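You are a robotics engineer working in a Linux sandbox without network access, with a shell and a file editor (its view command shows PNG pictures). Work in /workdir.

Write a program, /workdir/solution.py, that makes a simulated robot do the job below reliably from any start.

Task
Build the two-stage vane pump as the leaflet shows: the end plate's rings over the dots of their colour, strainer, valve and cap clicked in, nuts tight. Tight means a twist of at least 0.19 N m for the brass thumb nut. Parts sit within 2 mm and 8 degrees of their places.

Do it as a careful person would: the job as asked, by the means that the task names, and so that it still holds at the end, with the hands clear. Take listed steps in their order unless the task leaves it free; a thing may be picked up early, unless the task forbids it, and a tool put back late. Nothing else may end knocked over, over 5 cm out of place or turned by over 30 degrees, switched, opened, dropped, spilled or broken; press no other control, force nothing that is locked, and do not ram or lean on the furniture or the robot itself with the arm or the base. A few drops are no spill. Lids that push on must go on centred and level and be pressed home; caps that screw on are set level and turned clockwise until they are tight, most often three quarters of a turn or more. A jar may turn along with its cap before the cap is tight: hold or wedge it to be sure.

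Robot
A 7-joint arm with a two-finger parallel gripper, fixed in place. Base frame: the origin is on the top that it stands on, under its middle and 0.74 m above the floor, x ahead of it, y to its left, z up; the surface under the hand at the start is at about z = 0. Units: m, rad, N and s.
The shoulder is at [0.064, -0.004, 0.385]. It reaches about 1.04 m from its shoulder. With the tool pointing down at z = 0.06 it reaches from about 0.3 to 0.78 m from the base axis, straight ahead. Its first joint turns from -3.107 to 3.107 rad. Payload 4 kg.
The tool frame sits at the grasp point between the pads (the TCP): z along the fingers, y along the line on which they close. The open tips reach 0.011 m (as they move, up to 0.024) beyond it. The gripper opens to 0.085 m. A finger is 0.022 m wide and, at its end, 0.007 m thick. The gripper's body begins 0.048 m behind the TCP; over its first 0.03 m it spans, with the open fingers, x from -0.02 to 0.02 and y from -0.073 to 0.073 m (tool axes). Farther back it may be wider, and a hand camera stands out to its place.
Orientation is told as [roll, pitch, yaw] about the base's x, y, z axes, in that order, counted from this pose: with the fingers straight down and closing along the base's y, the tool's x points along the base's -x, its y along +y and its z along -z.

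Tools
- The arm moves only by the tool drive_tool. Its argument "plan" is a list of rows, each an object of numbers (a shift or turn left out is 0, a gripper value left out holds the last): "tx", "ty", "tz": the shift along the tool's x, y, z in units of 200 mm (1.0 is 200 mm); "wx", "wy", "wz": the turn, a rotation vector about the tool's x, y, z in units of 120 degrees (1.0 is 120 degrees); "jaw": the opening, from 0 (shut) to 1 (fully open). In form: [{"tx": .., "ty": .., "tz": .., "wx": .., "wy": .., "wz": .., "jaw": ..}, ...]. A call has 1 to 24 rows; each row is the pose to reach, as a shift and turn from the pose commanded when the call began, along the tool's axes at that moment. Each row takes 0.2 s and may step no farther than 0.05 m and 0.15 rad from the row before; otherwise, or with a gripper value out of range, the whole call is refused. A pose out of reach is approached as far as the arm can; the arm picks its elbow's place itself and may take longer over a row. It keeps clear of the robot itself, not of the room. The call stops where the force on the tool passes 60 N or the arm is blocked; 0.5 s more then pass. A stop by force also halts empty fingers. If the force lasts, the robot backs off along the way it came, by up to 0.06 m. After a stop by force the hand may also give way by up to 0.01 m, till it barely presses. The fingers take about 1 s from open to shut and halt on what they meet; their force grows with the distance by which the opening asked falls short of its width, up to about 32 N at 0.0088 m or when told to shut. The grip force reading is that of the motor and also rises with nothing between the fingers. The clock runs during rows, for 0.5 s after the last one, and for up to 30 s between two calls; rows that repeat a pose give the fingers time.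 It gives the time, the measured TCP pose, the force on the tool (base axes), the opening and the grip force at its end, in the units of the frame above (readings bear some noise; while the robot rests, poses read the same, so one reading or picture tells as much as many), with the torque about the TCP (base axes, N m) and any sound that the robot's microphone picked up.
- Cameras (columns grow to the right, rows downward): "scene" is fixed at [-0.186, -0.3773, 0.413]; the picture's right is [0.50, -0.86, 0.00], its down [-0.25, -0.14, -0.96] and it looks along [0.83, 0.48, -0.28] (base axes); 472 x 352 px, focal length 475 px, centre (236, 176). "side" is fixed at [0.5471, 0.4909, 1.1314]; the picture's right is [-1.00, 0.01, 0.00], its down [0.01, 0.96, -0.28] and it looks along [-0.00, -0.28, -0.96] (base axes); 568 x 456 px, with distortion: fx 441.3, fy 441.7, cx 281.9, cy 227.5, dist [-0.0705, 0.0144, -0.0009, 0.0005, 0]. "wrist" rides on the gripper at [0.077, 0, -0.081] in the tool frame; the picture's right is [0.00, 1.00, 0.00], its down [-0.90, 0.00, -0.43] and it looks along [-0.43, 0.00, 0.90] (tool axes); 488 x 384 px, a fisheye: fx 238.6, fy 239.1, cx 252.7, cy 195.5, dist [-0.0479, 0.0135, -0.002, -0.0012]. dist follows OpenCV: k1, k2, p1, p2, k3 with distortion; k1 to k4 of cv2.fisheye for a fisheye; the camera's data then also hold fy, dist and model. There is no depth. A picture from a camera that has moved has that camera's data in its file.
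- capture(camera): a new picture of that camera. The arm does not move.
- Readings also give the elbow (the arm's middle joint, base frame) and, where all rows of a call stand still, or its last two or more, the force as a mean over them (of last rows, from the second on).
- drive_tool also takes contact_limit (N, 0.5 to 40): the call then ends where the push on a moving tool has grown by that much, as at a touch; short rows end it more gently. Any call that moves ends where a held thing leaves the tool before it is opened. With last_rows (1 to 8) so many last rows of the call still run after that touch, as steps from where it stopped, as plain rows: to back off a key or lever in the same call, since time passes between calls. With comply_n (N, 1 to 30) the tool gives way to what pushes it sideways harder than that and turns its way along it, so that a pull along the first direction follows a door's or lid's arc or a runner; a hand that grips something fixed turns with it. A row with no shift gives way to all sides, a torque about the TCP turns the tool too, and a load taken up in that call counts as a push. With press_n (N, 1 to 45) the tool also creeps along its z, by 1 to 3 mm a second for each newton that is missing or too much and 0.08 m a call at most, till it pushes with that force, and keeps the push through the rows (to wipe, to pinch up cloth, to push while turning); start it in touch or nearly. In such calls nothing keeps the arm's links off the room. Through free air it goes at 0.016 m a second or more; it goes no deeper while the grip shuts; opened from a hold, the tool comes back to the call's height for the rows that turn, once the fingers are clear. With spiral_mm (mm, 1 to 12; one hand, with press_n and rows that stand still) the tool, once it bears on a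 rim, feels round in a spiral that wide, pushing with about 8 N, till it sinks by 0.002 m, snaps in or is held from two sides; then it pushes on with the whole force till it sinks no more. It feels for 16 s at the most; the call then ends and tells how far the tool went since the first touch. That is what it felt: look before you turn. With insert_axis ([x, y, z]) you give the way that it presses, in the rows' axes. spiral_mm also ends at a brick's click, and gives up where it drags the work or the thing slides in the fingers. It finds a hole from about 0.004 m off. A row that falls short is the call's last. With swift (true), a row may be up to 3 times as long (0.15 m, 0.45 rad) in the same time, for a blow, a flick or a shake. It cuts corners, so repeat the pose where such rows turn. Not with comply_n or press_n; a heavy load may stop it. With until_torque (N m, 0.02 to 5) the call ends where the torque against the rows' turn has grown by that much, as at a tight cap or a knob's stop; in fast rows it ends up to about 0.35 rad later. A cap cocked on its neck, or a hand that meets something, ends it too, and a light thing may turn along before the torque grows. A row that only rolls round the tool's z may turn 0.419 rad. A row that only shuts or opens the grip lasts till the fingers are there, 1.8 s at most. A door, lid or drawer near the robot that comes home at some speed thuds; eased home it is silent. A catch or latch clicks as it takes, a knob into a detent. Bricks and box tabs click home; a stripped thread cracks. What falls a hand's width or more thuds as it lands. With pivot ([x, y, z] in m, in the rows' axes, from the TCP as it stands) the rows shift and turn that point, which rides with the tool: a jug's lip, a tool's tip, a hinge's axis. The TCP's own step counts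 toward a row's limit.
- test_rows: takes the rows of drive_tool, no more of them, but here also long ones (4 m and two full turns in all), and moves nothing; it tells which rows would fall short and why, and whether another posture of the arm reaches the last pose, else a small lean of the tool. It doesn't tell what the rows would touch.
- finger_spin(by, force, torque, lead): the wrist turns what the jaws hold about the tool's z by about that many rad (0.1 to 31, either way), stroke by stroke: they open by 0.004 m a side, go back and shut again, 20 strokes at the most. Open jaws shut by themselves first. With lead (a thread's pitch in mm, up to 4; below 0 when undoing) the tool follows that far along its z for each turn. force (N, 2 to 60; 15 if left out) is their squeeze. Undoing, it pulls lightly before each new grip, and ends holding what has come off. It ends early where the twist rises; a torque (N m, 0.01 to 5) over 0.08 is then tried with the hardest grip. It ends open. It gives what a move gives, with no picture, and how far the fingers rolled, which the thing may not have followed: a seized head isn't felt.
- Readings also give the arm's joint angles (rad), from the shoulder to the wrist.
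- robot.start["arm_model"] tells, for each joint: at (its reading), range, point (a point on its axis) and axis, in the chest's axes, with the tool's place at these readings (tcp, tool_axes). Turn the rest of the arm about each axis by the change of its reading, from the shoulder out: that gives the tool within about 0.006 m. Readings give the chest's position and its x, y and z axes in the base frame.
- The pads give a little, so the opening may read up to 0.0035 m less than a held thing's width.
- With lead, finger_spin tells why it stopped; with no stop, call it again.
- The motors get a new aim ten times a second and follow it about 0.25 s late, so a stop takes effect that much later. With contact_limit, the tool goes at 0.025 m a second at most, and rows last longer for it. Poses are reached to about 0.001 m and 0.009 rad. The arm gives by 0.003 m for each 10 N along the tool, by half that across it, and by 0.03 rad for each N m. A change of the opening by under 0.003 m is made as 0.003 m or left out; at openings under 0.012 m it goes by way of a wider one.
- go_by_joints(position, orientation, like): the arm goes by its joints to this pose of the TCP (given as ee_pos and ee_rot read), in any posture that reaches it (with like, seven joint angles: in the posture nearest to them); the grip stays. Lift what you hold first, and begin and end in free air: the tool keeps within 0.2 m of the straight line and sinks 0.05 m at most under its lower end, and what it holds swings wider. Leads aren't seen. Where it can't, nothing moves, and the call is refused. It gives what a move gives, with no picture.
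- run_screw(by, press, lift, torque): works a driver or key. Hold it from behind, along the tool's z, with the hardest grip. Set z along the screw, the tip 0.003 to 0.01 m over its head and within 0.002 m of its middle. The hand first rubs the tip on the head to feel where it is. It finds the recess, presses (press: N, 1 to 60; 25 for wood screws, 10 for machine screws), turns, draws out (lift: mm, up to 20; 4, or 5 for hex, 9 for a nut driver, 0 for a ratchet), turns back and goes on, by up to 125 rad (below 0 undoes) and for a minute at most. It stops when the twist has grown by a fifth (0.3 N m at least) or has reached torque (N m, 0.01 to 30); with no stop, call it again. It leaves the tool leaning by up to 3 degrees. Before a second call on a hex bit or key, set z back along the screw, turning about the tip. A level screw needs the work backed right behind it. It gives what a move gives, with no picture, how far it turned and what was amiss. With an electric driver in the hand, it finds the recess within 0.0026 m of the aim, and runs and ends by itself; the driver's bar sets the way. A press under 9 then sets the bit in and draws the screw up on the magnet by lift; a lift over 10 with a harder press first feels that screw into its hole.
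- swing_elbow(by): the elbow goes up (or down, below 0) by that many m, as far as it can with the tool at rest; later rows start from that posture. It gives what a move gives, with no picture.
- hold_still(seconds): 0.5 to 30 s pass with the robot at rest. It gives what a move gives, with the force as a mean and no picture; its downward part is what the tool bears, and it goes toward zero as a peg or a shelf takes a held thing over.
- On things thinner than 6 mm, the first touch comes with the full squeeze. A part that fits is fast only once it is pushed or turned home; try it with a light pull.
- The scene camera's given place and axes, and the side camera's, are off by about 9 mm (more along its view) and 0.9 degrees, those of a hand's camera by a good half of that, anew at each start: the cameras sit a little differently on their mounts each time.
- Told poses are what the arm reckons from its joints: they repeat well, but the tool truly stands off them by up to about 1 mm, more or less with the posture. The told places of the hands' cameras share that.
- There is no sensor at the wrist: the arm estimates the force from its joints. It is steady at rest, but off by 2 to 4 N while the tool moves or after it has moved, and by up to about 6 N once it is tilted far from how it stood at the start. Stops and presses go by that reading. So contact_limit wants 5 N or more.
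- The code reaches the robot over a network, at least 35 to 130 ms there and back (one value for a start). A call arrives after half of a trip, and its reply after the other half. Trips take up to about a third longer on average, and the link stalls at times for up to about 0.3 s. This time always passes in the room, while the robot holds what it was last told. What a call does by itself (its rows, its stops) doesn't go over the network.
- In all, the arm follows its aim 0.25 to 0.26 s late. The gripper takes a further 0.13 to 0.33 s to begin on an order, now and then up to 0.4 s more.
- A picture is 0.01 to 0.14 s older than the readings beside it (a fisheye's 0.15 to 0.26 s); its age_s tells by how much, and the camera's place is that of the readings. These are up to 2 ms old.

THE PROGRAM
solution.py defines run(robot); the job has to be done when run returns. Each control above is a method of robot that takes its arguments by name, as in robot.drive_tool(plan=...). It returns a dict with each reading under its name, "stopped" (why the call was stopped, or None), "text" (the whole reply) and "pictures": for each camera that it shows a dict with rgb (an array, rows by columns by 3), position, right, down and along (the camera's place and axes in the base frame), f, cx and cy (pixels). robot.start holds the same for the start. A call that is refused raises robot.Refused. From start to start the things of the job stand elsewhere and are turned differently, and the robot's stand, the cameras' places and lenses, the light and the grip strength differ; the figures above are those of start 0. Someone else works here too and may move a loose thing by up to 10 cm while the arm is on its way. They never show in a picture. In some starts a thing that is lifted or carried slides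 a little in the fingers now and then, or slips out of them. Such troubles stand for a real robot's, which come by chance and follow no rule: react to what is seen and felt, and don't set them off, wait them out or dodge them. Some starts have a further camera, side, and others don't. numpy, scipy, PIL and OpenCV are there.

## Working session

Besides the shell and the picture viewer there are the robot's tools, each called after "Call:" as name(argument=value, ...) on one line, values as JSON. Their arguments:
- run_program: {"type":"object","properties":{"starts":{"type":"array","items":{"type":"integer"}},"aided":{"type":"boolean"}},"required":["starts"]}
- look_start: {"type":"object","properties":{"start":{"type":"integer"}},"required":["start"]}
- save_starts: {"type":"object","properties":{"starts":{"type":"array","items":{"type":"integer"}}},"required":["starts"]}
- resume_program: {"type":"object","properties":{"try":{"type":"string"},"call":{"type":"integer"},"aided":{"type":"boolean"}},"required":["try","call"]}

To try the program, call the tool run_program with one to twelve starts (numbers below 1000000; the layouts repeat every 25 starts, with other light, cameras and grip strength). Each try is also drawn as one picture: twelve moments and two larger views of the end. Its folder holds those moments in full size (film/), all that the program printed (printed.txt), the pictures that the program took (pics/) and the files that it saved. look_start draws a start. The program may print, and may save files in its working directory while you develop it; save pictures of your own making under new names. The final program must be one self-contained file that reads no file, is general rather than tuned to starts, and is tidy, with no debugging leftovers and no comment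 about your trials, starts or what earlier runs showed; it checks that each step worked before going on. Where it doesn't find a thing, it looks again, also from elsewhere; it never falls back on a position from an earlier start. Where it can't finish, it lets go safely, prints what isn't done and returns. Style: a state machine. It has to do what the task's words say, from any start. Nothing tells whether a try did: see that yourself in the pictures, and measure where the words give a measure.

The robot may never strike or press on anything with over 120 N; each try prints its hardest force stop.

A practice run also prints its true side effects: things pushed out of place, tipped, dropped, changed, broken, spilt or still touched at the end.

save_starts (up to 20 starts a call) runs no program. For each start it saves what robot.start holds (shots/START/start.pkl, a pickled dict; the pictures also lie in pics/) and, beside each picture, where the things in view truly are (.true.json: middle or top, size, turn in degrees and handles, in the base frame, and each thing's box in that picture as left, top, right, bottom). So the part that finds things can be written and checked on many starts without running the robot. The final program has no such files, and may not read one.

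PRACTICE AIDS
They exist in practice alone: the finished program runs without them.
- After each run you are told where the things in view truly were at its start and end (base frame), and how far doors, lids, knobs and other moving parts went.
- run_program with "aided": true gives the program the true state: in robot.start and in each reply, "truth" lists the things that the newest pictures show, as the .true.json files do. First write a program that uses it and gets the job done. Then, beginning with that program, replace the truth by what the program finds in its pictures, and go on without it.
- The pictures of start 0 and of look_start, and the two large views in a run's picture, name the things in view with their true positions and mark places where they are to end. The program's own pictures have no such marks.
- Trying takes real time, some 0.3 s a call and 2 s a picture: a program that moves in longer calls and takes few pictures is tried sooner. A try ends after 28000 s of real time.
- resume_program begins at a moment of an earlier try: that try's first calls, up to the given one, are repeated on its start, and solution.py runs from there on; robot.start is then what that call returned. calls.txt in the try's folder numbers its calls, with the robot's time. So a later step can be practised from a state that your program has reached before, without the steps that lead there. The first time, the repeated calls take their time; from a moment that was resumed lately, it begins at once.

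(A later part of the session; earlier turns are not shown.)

```bash
cd /workdir && cat src/h_plan.py
```

```text
# ---------------------------------------------------------------------------------------------
# Clearance and routes
# ---------------------------------------------------------------------------------------------

class Room:
    """The obstacles at one moment, as a cloud of points over the bench's top."""

    def __init__(self, bodies, floor, clutter=()):
        self.points = np.vstack([body.skin for body in bodies] + list(clutter))
        self.floor, self.shafts = floor, {}
        self.tall = [body for body in bodies if body.kind == "leaflet"]

    def around(self, body, reach=20 * MM):
        """The distance from a body to the nearest obstacle, up to a reach."""
        near = np.sum((self.points - body.middle) ** 2, axis=1) < (body.shape.span + reach) ** 2
        return body.distance(self.points[near]).min(initial=reach)

    def hand_clearance(self, tool, gap, reach=20 * MM):
        """The distance from the hand to the nearest obstacle, up to a reach."""
        points = carry(inverse(tool), self.points)
        points[:, 1] = np.abs(points[:, 1])
        least = reach
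        for body in hand_bodies(round(gap, 3))[:4]:
            local = carry(inverse(body.pose), points)
            low = min(block.low for block in body.shape.solids)
            near = (np.all(np.abs(local[:, :2]) < body.shape.half + reach, axis=1)
                    & (local[:, 2] > low - reach) & (local[:, 2] < body.shape.height + reach))
            least = body.shape.distance(local[near]).min(initial=least)
        return min(least, carry(tool, hand_corners(round(gap, 3)))[:, 2].min() - self.floor)

    def arm_is_clear(self, joints):
        elbow, wrist, _ = arm_at(joints)
        bones = np.linspace(elbow, wrist, 10)
        return (wrist[2] > self.floor + 0.1
                and all(body.distance(bones).min() > 0.07 for body in self.tall))

    def is_free(self, tool, gap, margin, load=None):
        """Whether the hand, and a body that it holds (given in the tool frame), are clear."""
        if load and self.around(Body(load.kind, tool @ load.pose), 2 * margin) < margin:
            return False
        return self.hand_clearance(tool, gap, 2 * margin) >= margin

    def allows(self, tool, gap, margin, load=None):
        joints = joints_for(tool)
        return (joints is not None and self.arm_is_clear(joints)
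                and self.is_free(tool, gap, margin, load))

    def has_shaft(self, tool, gaps, height, margin):
        """Whether the hand can go straight up from a pose at each of some openings."""
        key = (tool.round(4).tobytes(), gaps, height, margin)
        if key not in self.shafts:
            rises = (max(margin - TIP_CLEAR + 0.3 * MM, 0), height, *np.arange(10 * MM, height, 15 * MM))
            self.shafts[key] = all(self.allows(shift(z=rise) @ tool, gap, margin)
                                   for rise in rises for gap in gaps)
        return self.shafts[key]


@lru_cache(maxsize=None)
def hand_corners(gap):
    return np.vstack([carry(body.pose, raised(block.at + block.half * sign * np.ones((2, 1)),
                                              [block.low, block.high]))
                      for body in hand_bodies(gap) for block in body.shape.solids
                      for sign in itertools.product((-1, 1), repeat=2)])


def routes(start, goal):
    """Lists of poses that lead from a start to a goal, the shortest first."""
    def lifted(pose, height):
        return shift(z=max(0, height - pose[2, 3])) @ pose

    def parked(pose, distance):
        angle = bearing(place_of(pose))
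        return tool_pose(around_shoulder(angle, distance, 0.3), angle)

    def ways_out(pose):
        yield []
        yield [lifted(pose, 0.2)]
        yield [pose @ shift(z=-0.08)]
        for height in (0.14, 0.24):
            high = lifted(pose, height)
            yield [high, tool_pose(place_of(high), np.arctan2(-pose[0, 1], pose[1, 1]) + np.pi)]

    yield [goal]
    for height in (0.14, 0.2, 0.28, 0.36):
        yield [lifted(start, height), goal]
        yield [lifted(goal, height), goal]
        yield [lifted(start, height), lifted(goal, height), goal]
    middles = [[], *([parked(end, far)] for far in (0.42, 0.3) for end in (start, goal)),
               [parked(start, 0.36), parked(goal, 0.36)]]
    yield from sorted((first + middle + last[::-1] + [goal] for first, middle, last
                       in itertools.product(ways_out(start), middles, ways_out(goal))), key=len)


def leg_is_free(room, start, joints, end, gap, load):
    """Whether one leg of a route stays clear; its margin grows with the distance from its ends."""
    def margin_at(tool):
        return min(30 * MM, 1 * MM + 0.3 * min(apart(tool, start), apart(tool, end)))

    if is_straight(start, end):
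        return all(room.allows(pose, gap, min(6 * MM, margin_at(pose)), load)
                   for pose in between(start, end, 15 * MM))
    last = joints_for(end)
    count = 4 + int(np.abs(last - joints).max() * 8 + apart(start, end) / (30 * MM))
    line = np.linspace(place_of(start), place_of(end), 20)
    for part in spread(count, 1, least=1):
        posture = joints + part * (last - joints)
        tool = arm_at(posture)[2]
        strays = (np.linalg.norm(line - place_of(tool), axis=1).min() > 0.16
                  or tool[2, 3] < line[:, 2].min() - 0.035)
        if strays or not (room.arm_is_clear(posture) and room.is_free(tool, gap, margin_at(tool), load)):
            return False
    return True


def free_routes(room, start, joints, goal, gap, load=None):
    known = {}

    def is_free(start, joints, end):
        key = start.tobytes(), end.tobytes()
        if key not in known:
            known[key] = (joints_for(end) is not None
                          and leg_is_free(room, start, joints, end, gap, load))
        return known[key]

    for route in routes(start, goal):
        route = [pose for pose, before in zip(route, [start] + route) if not np.allclose(pose, before)]
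        postures = itertools.chain([joints], map(joints_for, route))
        if all(is_free(*leg) for leg in zip([start] + route, postures, route)):
            yield route


# ---------------------------------------------------------------------------------------------
# Grasps
# ---------------------------------------------------------------------------------------------

HOVER = 55 * MM            # the hand stands so far over a grasp while it looks
TIP_CLEAR = 1.2 * MM       # the fingertips keep so far over what a part rests on
LEANS = np.array([0, 10, -10, 20, -20, 30, -30, 38, -38, 45, -45, 52, -52, 60, -60]) * DEG
TURNS = np.arange(24) * 15 * DEG


@dataclass(frozen=True)
class Care:
    """What a grasp has to meet."""
    margin: float       # the room round the hand
    sideways: float     # the most that it leans out of the arm's plane (a sine)
    cover: float        # the least share of the part's grip zone that is between the pads

    def suits(self, tool):
        across = heading(bearing(place_of(tool)) + np.pi / 2)
        return abs(tool[:2, 2] @ across) <= self.sideways and joints_for(tool) is not None


CARES = (Care(2.5 * MM, 0.45, 0.25), Care(2.5 * MM, 1.0, 0.25), Care(1 * MM, 1.0, 0.25),
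         Care(1 * MM, 0.45, 0.05), Care(1 * MM, 1.0, 0.05))


@dataclass
class Goal:
    """Where a held part is let go.

    On its way down the part meets its guide when it is a stroke above that pose.  The fingers
    stay above the deck.  The pose may be turned by multiples of the repeat angle (0: by any).
    """
    pose: np.ndarray
    deck: float
    stroke: float = 0.0
    repeat: float = 0.0
    lean: float = 62 * DEG      # the most that the hand may lean there
    on_pump: bool = False
    spun: bool = False          # the part must lie on the tool's axis


@dataclass
class Transfer:
    """A way to take a part and put it down: hold is the part's pose in the tool frame."""
    source: np.ndarray
    hold: np.ndarray
    width: float
    opening: float
    target: np.ndarray
    goal: Goal


@dataclass
class Drag:
    """A way to draw a stator nearer with the shut fingers in its bore."""
    hook: np.ndarray            # the tool's pose in the bore, relative to the stator's place
    way: np.ndarray


def closings(part):
    """The tool yaws at which level jaws fit a part, each with the part's width there."""
    axes, size = part.pose[:3, :3], np.append(2 * part.shape.half, part.shape.height)
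    yaws = np.arctan2(axes[1], axes[0])
    if part.kind in ROUND and abs(axes[2, 2]) > 0.85:
        return [(yaws[2 if is_askew(part) else 0] + angle, size[0]) for angle in TURNS]
    if part.kind in ROUND:
        return [(yaws[2] + k * np.pi / 2, size[2 * (k % 2)]) for k in range(4)]
    return [(yaws[k] + angle, size[k])
            for k in range(3) if abs(axes[2, k]) < 0.3 and size[k] < FULL_GAP - 15 * MM
            for angle in (-np.pi / 2, np.pi / 2)]


def grip_zone(kind, endwise):
    """Points of a part that the pads ought to cover."""
    shape = SHAPES[kind]
    half = np.minimum(shape.half, 4 * MM) * (endwise or kind not in ROUND)
    heights = np.linspace(0 if endwise else GRIP_FROM.get(kind, 0), shape.height, 30)
    return np.array(list(itertools.product(*(np.linspace(-h, h, 3) for h in half), heights)))


def holds(part, tool, width, target, goal, least):
    """Holds with the tool turned as given, those that cover most of the grip zone first."""
    zone = grip_zone(part.kind, abs(tool[:3, 1] @ part.pose[:3, 2]) > 0.7)
    centred = inverse(moved_to(tool, carry(part.pose, zone.mean(axis=0)))) @ part.pose
    zone, tip = carry(centred, zone), tip_reach(width)
    sides = np.array([0] if goal.spun else [0, -2, 2, -4, 4, -6, 6, -8, 8]) * MM
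    depths = np.arange(-12, 20, 0.5) * MM
    side, depth = np.meshgrid(sides, depths, indexing="ij")
    cover = np.mean((np.abs(zone[:, 0] - side[..., None]) < PAD_HALF_WIDTH - 1.5 * MM)
                    & (zone[:, 2] < depth[..., None]) & (zone[:, 2] > depth[..., None] - 24 * MM), 2)
    for pose, level in ((part.pose, part.bottom), (target, goal.deck)):
        up = (pose @ inverse(centred))[2]
        lowest = up[3] + up[0] * side + up[2] * depth - abs(up[0]) * PAD_HALF_WIDTH
        cover[lowest < level + TIP_CLEAR] = 0
    found = []
    for row, side in zip(cover, sides):
        best = row.argmax()
        found += [(row[k] * (1 - 20 * abs(side)), shift(-side, 0, tip - depths[k]) @ centred)
                  for k in range(best, max(best - 20, -1), -6) if row[k] > max(least, 0.4 * row[best])]
    return [hold for _, hold in sorted(found, key=lambda f: -f[0])[:12]]


def squared(kind, hold):
    """A hold after the closing jaws have turned the part flat against them."""
    across, middle = hold[1, :3], SHAPES[kind].middle
    flat = across * (1, 1, 0) if kind in ROUND and abs(across[2]) < 0.7 else np.round(across)
    return hold @ shift(*middle) @ turn(*np.cross(flat, across)) @ shift(*-middle)


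def turnings(part, goal, reference, care):
    """The ways to turn a part into a goal's attitude about the jaws' line, the easiest first.

    Each is the tool's pose at the part, the part's width, the part and its pose at the goal.
    At the goal the camera is best on the side of the reference yaw.
    """
    found = []
    poses = [part.pose] + ([] if part.kind in ONE_WAY_UP else [flipped(part.kind, part.pose)])
    for (yaw, width), lean in itertools.product(closings(part), LEANS):
        tool = tool_pose(part.middle, yaw, lean) @ shift(z=-15 * MM)
        if not care.suits(tool):
            continue
        ease = 0.1 * strain(joints_for(tool))
        for pose in poses:
            up = tool[:3, :3].T @ pose[:3, :3] @ goal.pose[2, :3]
            last_lean = np.arctan2(up[0], -up[2])
            if abs(up[1]) > 0.3 or abs(last_lean) > goal.lean:
                continue
            first = tool_pose((0, 0, 0), reference, last_lean) @ inverse(tool) @ pose
            first = yaw_of(first @ inverse(goal.pose))
            for angle in TURNS:
                miss = wrap(first + angle, goal.repeat) if goal.repeat else 0.0
                if abs(miss) <= 7.5 * DEG:
                    cost = (abs(lean) + abs(last_lean) + 0.5 * (lean ** 2 + last_lean ** 2)
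                            + 3 * abs(up[1]) + ease
                            + 0.5 * abs(wrap(angle, np.pi)) + 0.05 * abs(wrap(angle)))
                    found.append((cost, tool, width, pose, first + angle - miss))
    middle = carry(goal.pose, part.shape.middle)
    for _, tool, width, pose, spin in sorted(found, key=lambda f: f[0]):
        target = shift(*middle) @ turn(z=spin) @ shift(*-middle) @ goal.pose
        yield tool, width, Body(part.kind, pose), target


def plan_transfer(room, part, goal, reference, care):
    """The easiest grasp that has room at the part, at the goal and between them, or None."""
    blocked, tries = set(), 0
    for tool, width, held, target in turnings(part, goal, reference, care):
        arrival = target @ inverse(held.pose) @ tool
        here, there = tool.tobytes(), (*arrival[:3, :2].round(2).flat, round(tool[2, 0], 2))
        if here in blocked or there in blocked or not care.suits(arrival):
            continue
        cramped = {here, there}
        for hold in holds(held, tool, width, target, goal, care.cover):
            first, last = held.pose @ inverse(hold), target @ inverse(hold)
            opening = next((gap for gap in (width + 18 * MM, width + 8 * MM)
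                            if room.has_shaft(first, (gap, width), HOVER, care.margin)), None)
            arrives = room.has_shaft(last, (width + 8 * MM, width), goal.stroke + 30 * MM, care.margin)
            cramped -= {opening and here, arrives and there}
            if opening and arrives:
                first, last = shift(z=HOVER) @ first, shift(z=goal.stroke + 20 * MM) @ last
                if any(free_routes(room, first, joints_for(first), last, width, Body(part.kind, hold))):
                    return Transfer(held.pose, hold, width, opening, target, goal)
                tries += 10
                break
        blocked |= cramped
        tries += not cramped
        if tries > 60:
            break
    return None


def free_spots(room, part, base, count=5):
    """Spots within easy reach where a part can be put down, the best first."""
    spots = plan_grid((-0.36, -0.16), (0.36, 0.14), 20 * MM).reshape(-1, 2)
    spots = carry(base.pose, raised(spots, 0.0))
    spots[:, 2] = room.floor
    free = cKDTree(room.points[:, :2]).query(spots[:, :2])[0] - part.shape.radius
    reach = np.linalg.norm(spots[:, :2] - SHOULDER[:2], axis=1)
    cost = (4 * np.maximum(0.07 - free, 0) + 2 * np.maximum(np.abs(reach - 0.48) - 0.08, 0)
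            + 0.1 * np.linalg.norm(spots - part.middle, axis=1))
    chosen = []
    for index in np.argsort(cost):
        if (len(chosen) < count and free[index] > 15 * MM
                and all(np.linalg.norm(spots[index] - other) > 50 * MM for other in chosen)):
            chosen.append(spots[index])
    return chosen


def staging_goals(room, part, base, relay):
    """Goals on the bench that stand a part up, and then those that lay it down well aligned."""
    spots = free_spots(room, part, base)
    if attitude(part) != INVERTED:
        for spot in spots:
            yield Goal(shift(*spot), room.floor)
    if attitude(part) != STANDING and relay:
        for spot, angle in itertools.product(spots, np.array([0, 45, -45, 90, -90]) * DEG):
            pose = part.pose if attitude(part) == LYING else turn(y=-np.pi / 2)
            pose = turn(z=bearing(spot) + angle - np.arctan2(-pose[1, 2], -pose[0, 2])) @ pose
            yield Goal(resting(part.kind, pose, spot), room.floor, repeat=2 * np.pi)


def drags(room, part, care):
    """The ways to draw a stator that stands far off towards the robot, the longest first."""
    if "stator" not in part.kind or attitude(part) != STANDING or is_askew(part):
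        return
    away, bore = bearing(part.middle), np.append(part.middle[:2], part.bottom)
    for lean in LEANS[LEANS >= 0]:
        low_corner = np.array([-PAD_HALF_WIDTH, 0, tip_reach(0.0)])
        hook = tool_pose((0, 0, part.shape.height - 13 * MM), away, lean) @ shift(*-low_corner)
        hook = shift(*heading(away) * (13 * MM * np.tan(lean) - 12 * MM)) @ hook
        if room.has_shaft(shift(*bore) @ hook, (0.0,), HOVER, care.margin):
            break
    else:
        return
    for length, angle in itertools.product(np.arange(0.24, 0.03, -0.03), (0, 15, -15, 30, -30, 45, -45)):
        way = np.append(-length * heading(away + angle * DEG), 0)
        shifts = between(np.eye(4), shift(*way), 10 * MM)
        if outreach(bore + way) > 0.62 and all(
                room.around(Body(part.kind, step @ part.pose)) > 8 * MM
                and room.allows(step @ shift(*bore) @ hook, 0.0, care.margin) for step in shifts):
            yield Drag(hook, way)
```

```bash
cd /workdir && cat src/b_shape.py src/c_models.py
```

```text
# ---------------------------------------------------------------------------------------------
# Shapes
# ---------------------------------------------------------------------------------------------

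SOLID, BEVEL, HOLE, PAINT = "solid", "bevel", "hole", "paint"


class Block:
    """An upright prism over a rounded rectangle; the arguments are in millimetres."""

    def __init__(self, length, width, low, high, x=0.0, y=0.0, corner=0.0, kind=SOLID):
        self.half = np.array([length, width]) * MM / 2
        self.at = np.array([x, y]) * MM
        self.low, self.high, self.corner, self.kind = low * MM, high * MM, corner * MM, kind

    def plan_distance(self, points):
        over_x = np.abs(points[..., 0] - self.at[0]) - self.half[0] + self.corner
        over_y = np.abs(points[..., 1] - self.at[1]) - self.half[1] + self.corner
        outside = np.hypot(np.maximum(over_x, 0), np.maximum(over_y, 0))
        return outside + np.minimum(np.maximum(over_x, over_y), 0) - self.corner

    def distance(self, points):
        side = self.plan_distance(points)
        end = np.maximum(self.low - points[..., 2], points[..., 2] - self.high)
        outside = np.hypot(np.maximum(side, 0), np.maximum(end, 0))
        return outside + np.minimum(np.maximum(side, end), 0)

    def corners(self):
        """The centre of each corner's arc with the direction in which that arc begins."""
        signs = ((1, 1), (-1, 1), (-1, -1), (1, -1))
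        return [(self.at + (self.half - self.corner) * sign, k * np.pi / 2)
                for k, sign in enumerate(signs)]

    def outline(self, step):
        """Points round the block's plan and the outward normals there."""
        points, normals = [], []
        corners = self.corners()
        for (centre, angle), (following, _) in zip(corners, corners[1:] + corners[:1]):
            for part in spread(self.corner * np.pi / 2, step, least=3):
                normals.append(heading(angle + part * np.pi / 2))
                points.append(centre + self.corner * normals[-1])
            for part in spread(np.linalg.norm(following - centre), step, least=2):
                normals.append(heading(angle + np.pi / 2))
                points.append(centre + part * (following - centre) + self.corner * normals[-1])
        return np.array(points), np.array(normals)

    @cached_property
    def hull(self):
        """Points on rings from the block's underside to its top."""
        ring = np.vstack([self.outline(20 * MM)[0], [centre for centre, _ in self.corners()]])
        return np.vstack([raised(ring, z) for z in np.linspace(self.low, self.high, 30)])


def disc(diameter, low, high, x=0.0, y=0.0, kind=SOLID):
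    return Block(diameter, diameter, low, high, x, y, diameter / 2, kind)


def heading(angle):
    return np.array([np.cos(angle), np.sin(angle)])


def spread(length, step, least):
    """Evenly spaced fractions of a length, about a step apart."""
    count = max(least, round(length / step)) if length > 1e-6 else 0
    return (np.arange(count) + 0.5) / max(count, 1)


def raised(points, height):
    return np.column_stack([points, np.broadcast_to(height, len(points))])


def plan_grid(low, high, step):
    """The points of a level grid between two corners; rows run along x."""
    return np.stack(np.meshgrid(*(np.arange(a + step / 2, b, step) for a, b in zip(low, high))), -1)


class Shape:
    """Solid blocks less holes.  The origin is in the middle of the underside."""

    def __init__(self, *blocks, step=1.5):
        self.blocks, self.step = blocks, step * MM
        self.solids = [b for b in blocks if b.kind in (SOLID, BEVEL)]
        self.holes = [b for b in blocks if b.kind == HOLE]
        self.height = max(b.high for b in self.solids)
        self.half = np.max([np.abs(b.at) + b.half for b in self.solids], axis=0)
        self.radius = max(np.linalg.norm(np.abs(b.at) + b.half - b.corner) + b.corner
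                          for b in self.solids)
        self.middle = UP * self.height / 2
        self.span = np.hypot(self.radius, self.height / 2)
        self.rims, self.rim_tangents = self._find_rims()

    def distance(self, points):
        """How far points (in the shape's frame) are outside it; below zero inside."""
        distance = np.min([b.distance(points) for b in self.solids], axis=0)
        for hole in self.holes:
            distance = np.maximum(distance, -hole.distance(points))
        return distance

    def _is_crease(self, points, first, second):
        inside = sum((self.distance(points + 0.1 * MM * (a * first + b * second)) < 0) * 1
                     for a in (-1, 1) for b in (-1, 1))
        return inside % 2 == 1

    def _find_rims(self):
        """Points on the level edges, with their tangents."""
        levels = {level for b in self.solids for level in (b.low, b.high)}
        rims, tangents = [], []
        for block in self.blocks:
            outline, normals = block.outline(self.step)
            normals = raised(normals, 0.0)
            for level in sorted(levels | {block.low, block.high}):
                if (block.high if block.kind == BEVEL else block.low) <= level <= block.high:
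                    points = raised(outline, level)
                    keep = self._is_crease(points, normals, UP) | (block.kind == PAINT)
                    rims.append(points[keep])
                    tangents.append(np.cross(UP, normals[keep]))
        return np.vstack(rims), np.vstack(tangents)

    def edges(self, eye):
        """Points and tangents of all edges, with the contours that an eye sees on round sides."""
        uprights = [np.empty((0, 3))]
        for block in self.solids + self.holes:
            low, high = max(block.low, 0.0), min(block.high, self.height)
            heights = low + (high - low) * spread(high - low, self.step, least=2)
            for centre, angle in block.corners():
                if block.corner == 0:
                    points = raised(np.tile(centre, (len(heights), 1)), heights)
                    uprights.append(points[self._is_crease(points, *np.eye(3)[:2])])
                    continue
                way = eye[:2] - centre
                if block.kind != SOLID or np.linalg.norm(way) <= block.corner:
                    continue
                for side in (-1, 1):
                    normal = np.arctan2(way[1], way[0])
                    normal += side * np.arccos(block.corner / np.linalg.norm(way))
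                    if abs(wrap(normal - angle - np.pi / 4)) <= np.pi / 4:
                        foot = centre + block.corner * heading(normal)
                        points = raised(np.tile(foot, (len(heights), 1)), heights)
                        uprights.append(points[np.abs(self.distance(points)) < 0.05 * MM])
        uprights = np.vstack(uprights)
        return (np.vstack([self.rims, uprights]),
                np.vstack([self.rim_tangents, np.tile(UP, (len(uprights), 1))]))

    def hides(self, points, eye, margin=-0.02 * MM):
        """Which points the shape hides from an eye, all in its own frame."""
        ways = eye - points
        length = np.linalg.norm(ways, axis=1)
        ways /= length[:, None]
        along = np.sum((self.middle - points) * ways, axis=1)
        miss = np.linalg.norm(points + along[:, None] * ways - self.middle, axis=1)
        chord = np.sqrt(np.maximum((self.span + margin) ** 2 - miss ** 2, 0))
        gone, end = np.maximum(along - chord, 0.4 * MM), np.minimum(along + chord, length)
        hidden = np.zeros(len(points), bool)
        live = np.flatnonzero(gone < end)
        while len(live):
            clear = self.distance(points[live] + gone[live, None] * ways[live]) - margin
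            hidden[live] = clear < 0
            gone[live] += np.maximum(clear, np.clip(gone[live], 0.5 * MM, 2 * MM))
            live = live[(clear >= 0) & (gone[live] < end[live])]
        return hidden

    @cached_property
    def skin(self):
        """Points all over the shape's faces, for clearance checks."""
        step, points = np.clip(self.span / 12, 2 * MM, 15 * MM), []
        for block in self.solids:
            outline, _ = block.outline(step)
            if block.corner == 0:
                outline = np.vstack([outline, [centre for centre, _ in block.corners()]])
            count = 2 + int((block.high - block.low) / step)
            points += [raised(outline, z) for z in np.linspace(block.low, block.high, count)]
            face = plan_grid(block.at - block.half, block.at + block.half, step).reshape(-1, 2)
            points.append(raised(face[block.plan_distance(face) < 0], block.high))
        points = np.vstack(points)
        return points[np.abs(self.distance(points)) < 0.1 * MM]

# ---------------------------------------------------------------------------------------------
# The things of the job
# ---------------------------------------------------------------------------------------------

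STUD_X, PORT_X, SHAFT_Y, VANE_X = 46, 26, -2.6, 14.7
LEAFLET_LEAN = 29.6 * DEG


def slab(height, *more):
    """A layer of the pump's stack, with its two stud holes."""
    return Shape(Block(116, 53.8, 0, height, corner=12),
                 *(disc(7.2, -1, height + 1, x, kind=HOLE) for x in (-STUD_X, STUD_X)),
                 *more, step=2.5)


def stator(height):
    return slab(height, disc(42.6, -1, height + 1, kind=HOLE))


def rotor(height):
    return Shape(disc(35.6, 0, height), Block(8.6, 11.6, -1, height + 1, kind=HOLE),
                 *(Block(12, 5.6, -1, height + 1, x, kind=HOLE) for x in (-15.1, 15.1)))


def plug(stem, length, head, height, bevel):
    return Shape(disc(stem, 0, length), disc(head, length, height - bevel),
                 disc(head - 2 * bevel, height - bevel, height, kind=BEVEL), step=1.2)


SHAPES = {
    "base": Shape(Block(170.4, 90.4, 0, 7.2), Block(115.7, 53.3, 7.2, 38, corner=12),
                  Block(8, 11, 38, 95, 0, SHAFT_Y), Block(5, 8, 95, 97.7, 0, SHAFT_Y, 0, BEVEL),
                  *(disc(5.6, 38, 132, x) for x in (-STUD_X, STUD_X)), step=3),
    "valve holder": Shape(Block(124, 40, 0, 12, corner=4), disc(21.8, -1, 13, 40, kind=HOLE),
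                          disc(9, -1, 13, 0, kind=HOLE), disc(12.6, -1, 13, -40, kind=HOLE),
                          step=2.5),
    "vane holder": Shape(Block(124, 39.6, 0, 8), Block(124, 23.8, 8, 14),
                         *(Block(11.2, 6.2, 8, 15, x, kind=HOLE) for x in (-45, -15, 15, 45)),
                         step=2.5),
    "plate rest": Shape(*(Block(8, 160, 0, 12, x) for x in (-34, 34)), Block(60, 12, 0, 6),
                        step=2.5),
    "leaflet": Shape(Block(420, 3, 5, 303), step=8),
    "robot stand": Shape(Block(212, 348, 60, 100, 15, 42), disc(220, 0, 60), disc(100, 100, 450, 60),
                         disc(80, 100, 700, -55, 165), step=50),
    "tall rotor": rotor(29.4),
    "short rotor": rotor(17.4),
    "tall stator": stator(30),
    "short stator": stator(18),
    "tall vane": Shape(Block(10, 4.9, 0, 29), step=1.2),
    "short vane": Shape(Block(10, 4.9, 0, 17), step=1.2),
    "middle plate": slab(8, disc(21.8, -1, 9, kind=HOLE)),
    "end plate": slab(10, disc(21.8, -1, 11, kind=HOLE), disc(12.7, -1, 11, -PORT_X, kind=HOLE),
                      disc(9.1, -1, 11, PORT_X, kind=HOLE),
                      *(disc(20.5, 10, 10, x, kind=PAINT) for x in (-PORT_X, PORT_X))),
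    "cap": plug(20.6, 5, 26.8, 18, 1.2),
    "valve": plug(7.7, 8, 16.8, 22, 3.3),
    "strainer": plug(11.4, 8, 16.8, 22, 0.8),
    "spacer": Shape(disc(14, 0, 16), disc(7, -1, 17, kind=HOLE), step=1.2),
    "nut": Shape(disc(14, 0, 3), disc(24.6, 3, 14), disc(6.3, -1, 15, kind=HOLE)),
}

ROUND = {"tall rotor", "short rotor", "cap", "valve", "strainer", "spacer", "nut"}
PLUGS = {"cap", "valve", "strainer"}
VANES = {"tall vane", "short vane"}
ONE_WAY_UP = PLUGS | {"end plate", "nut"}
PAINT_OF = {"base": "teal", "end plate": "teal", "tall vane": "brown", "short vane": "brown",
            "valve": "red", "strainer": "blue", "nut": "brass"}
GRIP_FROM = {"cap": 5 * MM, "valve": 8 * MM, "strainer": 8 * MM, "nut": 3 * MM}


RING_POINTS = np.array([(PORT_X + 8.3 * np.cos(a), 8.3 * np.sin(a), 10.1) for a in range(19)]) * MM
DOT_POINTS = np.array(list(itertools.product(range(30, 41, 2), (-26.8, 26.8), range(17, 28, 2)))) * MM


def repeat_angle(kind):
    """The turn about its axis after which a part looks the same; zero for any turn."""
    if kind == "end plate":
        return 2 * np.pi
    return 0.0 if kind in ROUND and "rotor" not in kind else np.pi


@dataclass(eq=False)
class Body:
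    """A shape at a pose."""
    kind: str
    pose: np.ndarray
    shape: Shape = None

    def __post_init__(self):
        self.shape = self.shape or SHAPES[self.kind]

    @property
    def middle(self):
        return carry(self.pose, self.shape.middle)

    @property
    def skin(self):
        return carry(self.pose, self.shape.skin)

    @property
    def bottom(self):
        return self.skin[:, 2].min()

    def distance(self, points):
        return self.shape.distance(carry(inverse(self.pose), points))

    def hides(self, points, eye, margin=-0.02 * MM):
        back = inverse(self.pose)
        return self.shape.hides(carry(back, points), carry(back, eye), margin)


STANDING, LYING, INVERTED = "standing", "lying", "inverted"


def attitude(part):
    if abs(part.pose[2, 2]) < 0.7:
        return LYING
    return INVERTED if part.kind in ONE_WAY_UP and part.pose[2, 2] < 0 else STANDING


def is_askew(part):
    upright = np.abs(part.pose[2, :3])
    if part.kind in ROUND:
        upright = np.array([np.hypot(*upright[:2]), upright[2]])
    return upright.max() < np.cos(4 * DEG)


def resting(kind, pose, spot):
    """The pose, turned like the one given, of a part whose middle is over a spot that it rests on."""
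    body = Body(kind, pose)
    return shift(*spot[:2] - body.middle[:2], spot[2] - body.bottom) @ pose


def flipped(kind, pose):
    return pose @ shift(z=SHAPES[kind].height) @ turn(x=np.pi)


# ---------------------------------------------------------------------------------------------
# The hand (in the tool frame)
# ---------------------------------------------------------------------------------------------

FULL_GAP, PAD_HALF_WIDTH = 85 * MM, 11 * MM
HAND_BODY = Shape(disc(76, -310, -96), Block(28, 76, -96, -62), Block(26, 46, -62, -46),
                  Block(22, 38, -114, -78, -41), Block(34, 32, -112, -78, 79),
                  Block(30, 12, -122, -98, 50), Block(46, 92, -158, -135, 55), step=50)
FINGER = Shape(Block(22, 7, -37.5, 0, 0, 3.5), Block(21, 13, -40, -6, 0, 6.5),
               Block(28, 18, -52, -37.5, 0, 9), Block(20, 32, -50, -37, 0, 16), step=50)
INNER_LINK = Shape(Block(39, 12, -5, 63), step=50)
OUTER_LINK = Shape(Block(30, 13, -6, 54), step=50)


def tip_reach(gap):
    """How far the fingertips stand beyond the tool point at an opening."""
    return np.sqrt((57.5 * MM) ** 2 - (gap / 2 - 5.7 * MM) ** 2) - 33 * MM


@lru_cache(maxsize=None)
def hand_bodies(gap):
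    """The hand's pieces at an opening: its body, then three for each finger."""
    def link(shape, start, end):
        return shape, shift(0, *start) @ turn(x=-np.arctan2(end[0] - start[0], end[1] - start[1]))

    tip = tip_reach(gap)
    swing = np.arccos((gap / 2 - 5.7 * MM) / (57.5 * MM)) - np.arctan2(44, 37)
    crank = np.array([30.6, -83.5]) * MM + 31.8 * MM * heading(swing - 0.13)
    pieces = [(FINGER, shift(0, gap / 2, tip)),
              link(INNER_LINK, (13.2 * MM, -77.5 * MM), (gap / 2 + 7.5 * MM, tip - 44.5 * MM)),
              link(OUTER_LINK, crank, (gap / 2 + 25.5 * MM, tip - 45 * MM))]
    return [Body("hand", np.eye(4), HAND_BODY)] + [
        Body("hand", side @ pose, shape)
        for side in (np.eye(4), turn(z=np.pi)) for shape, pose in pieces]
```

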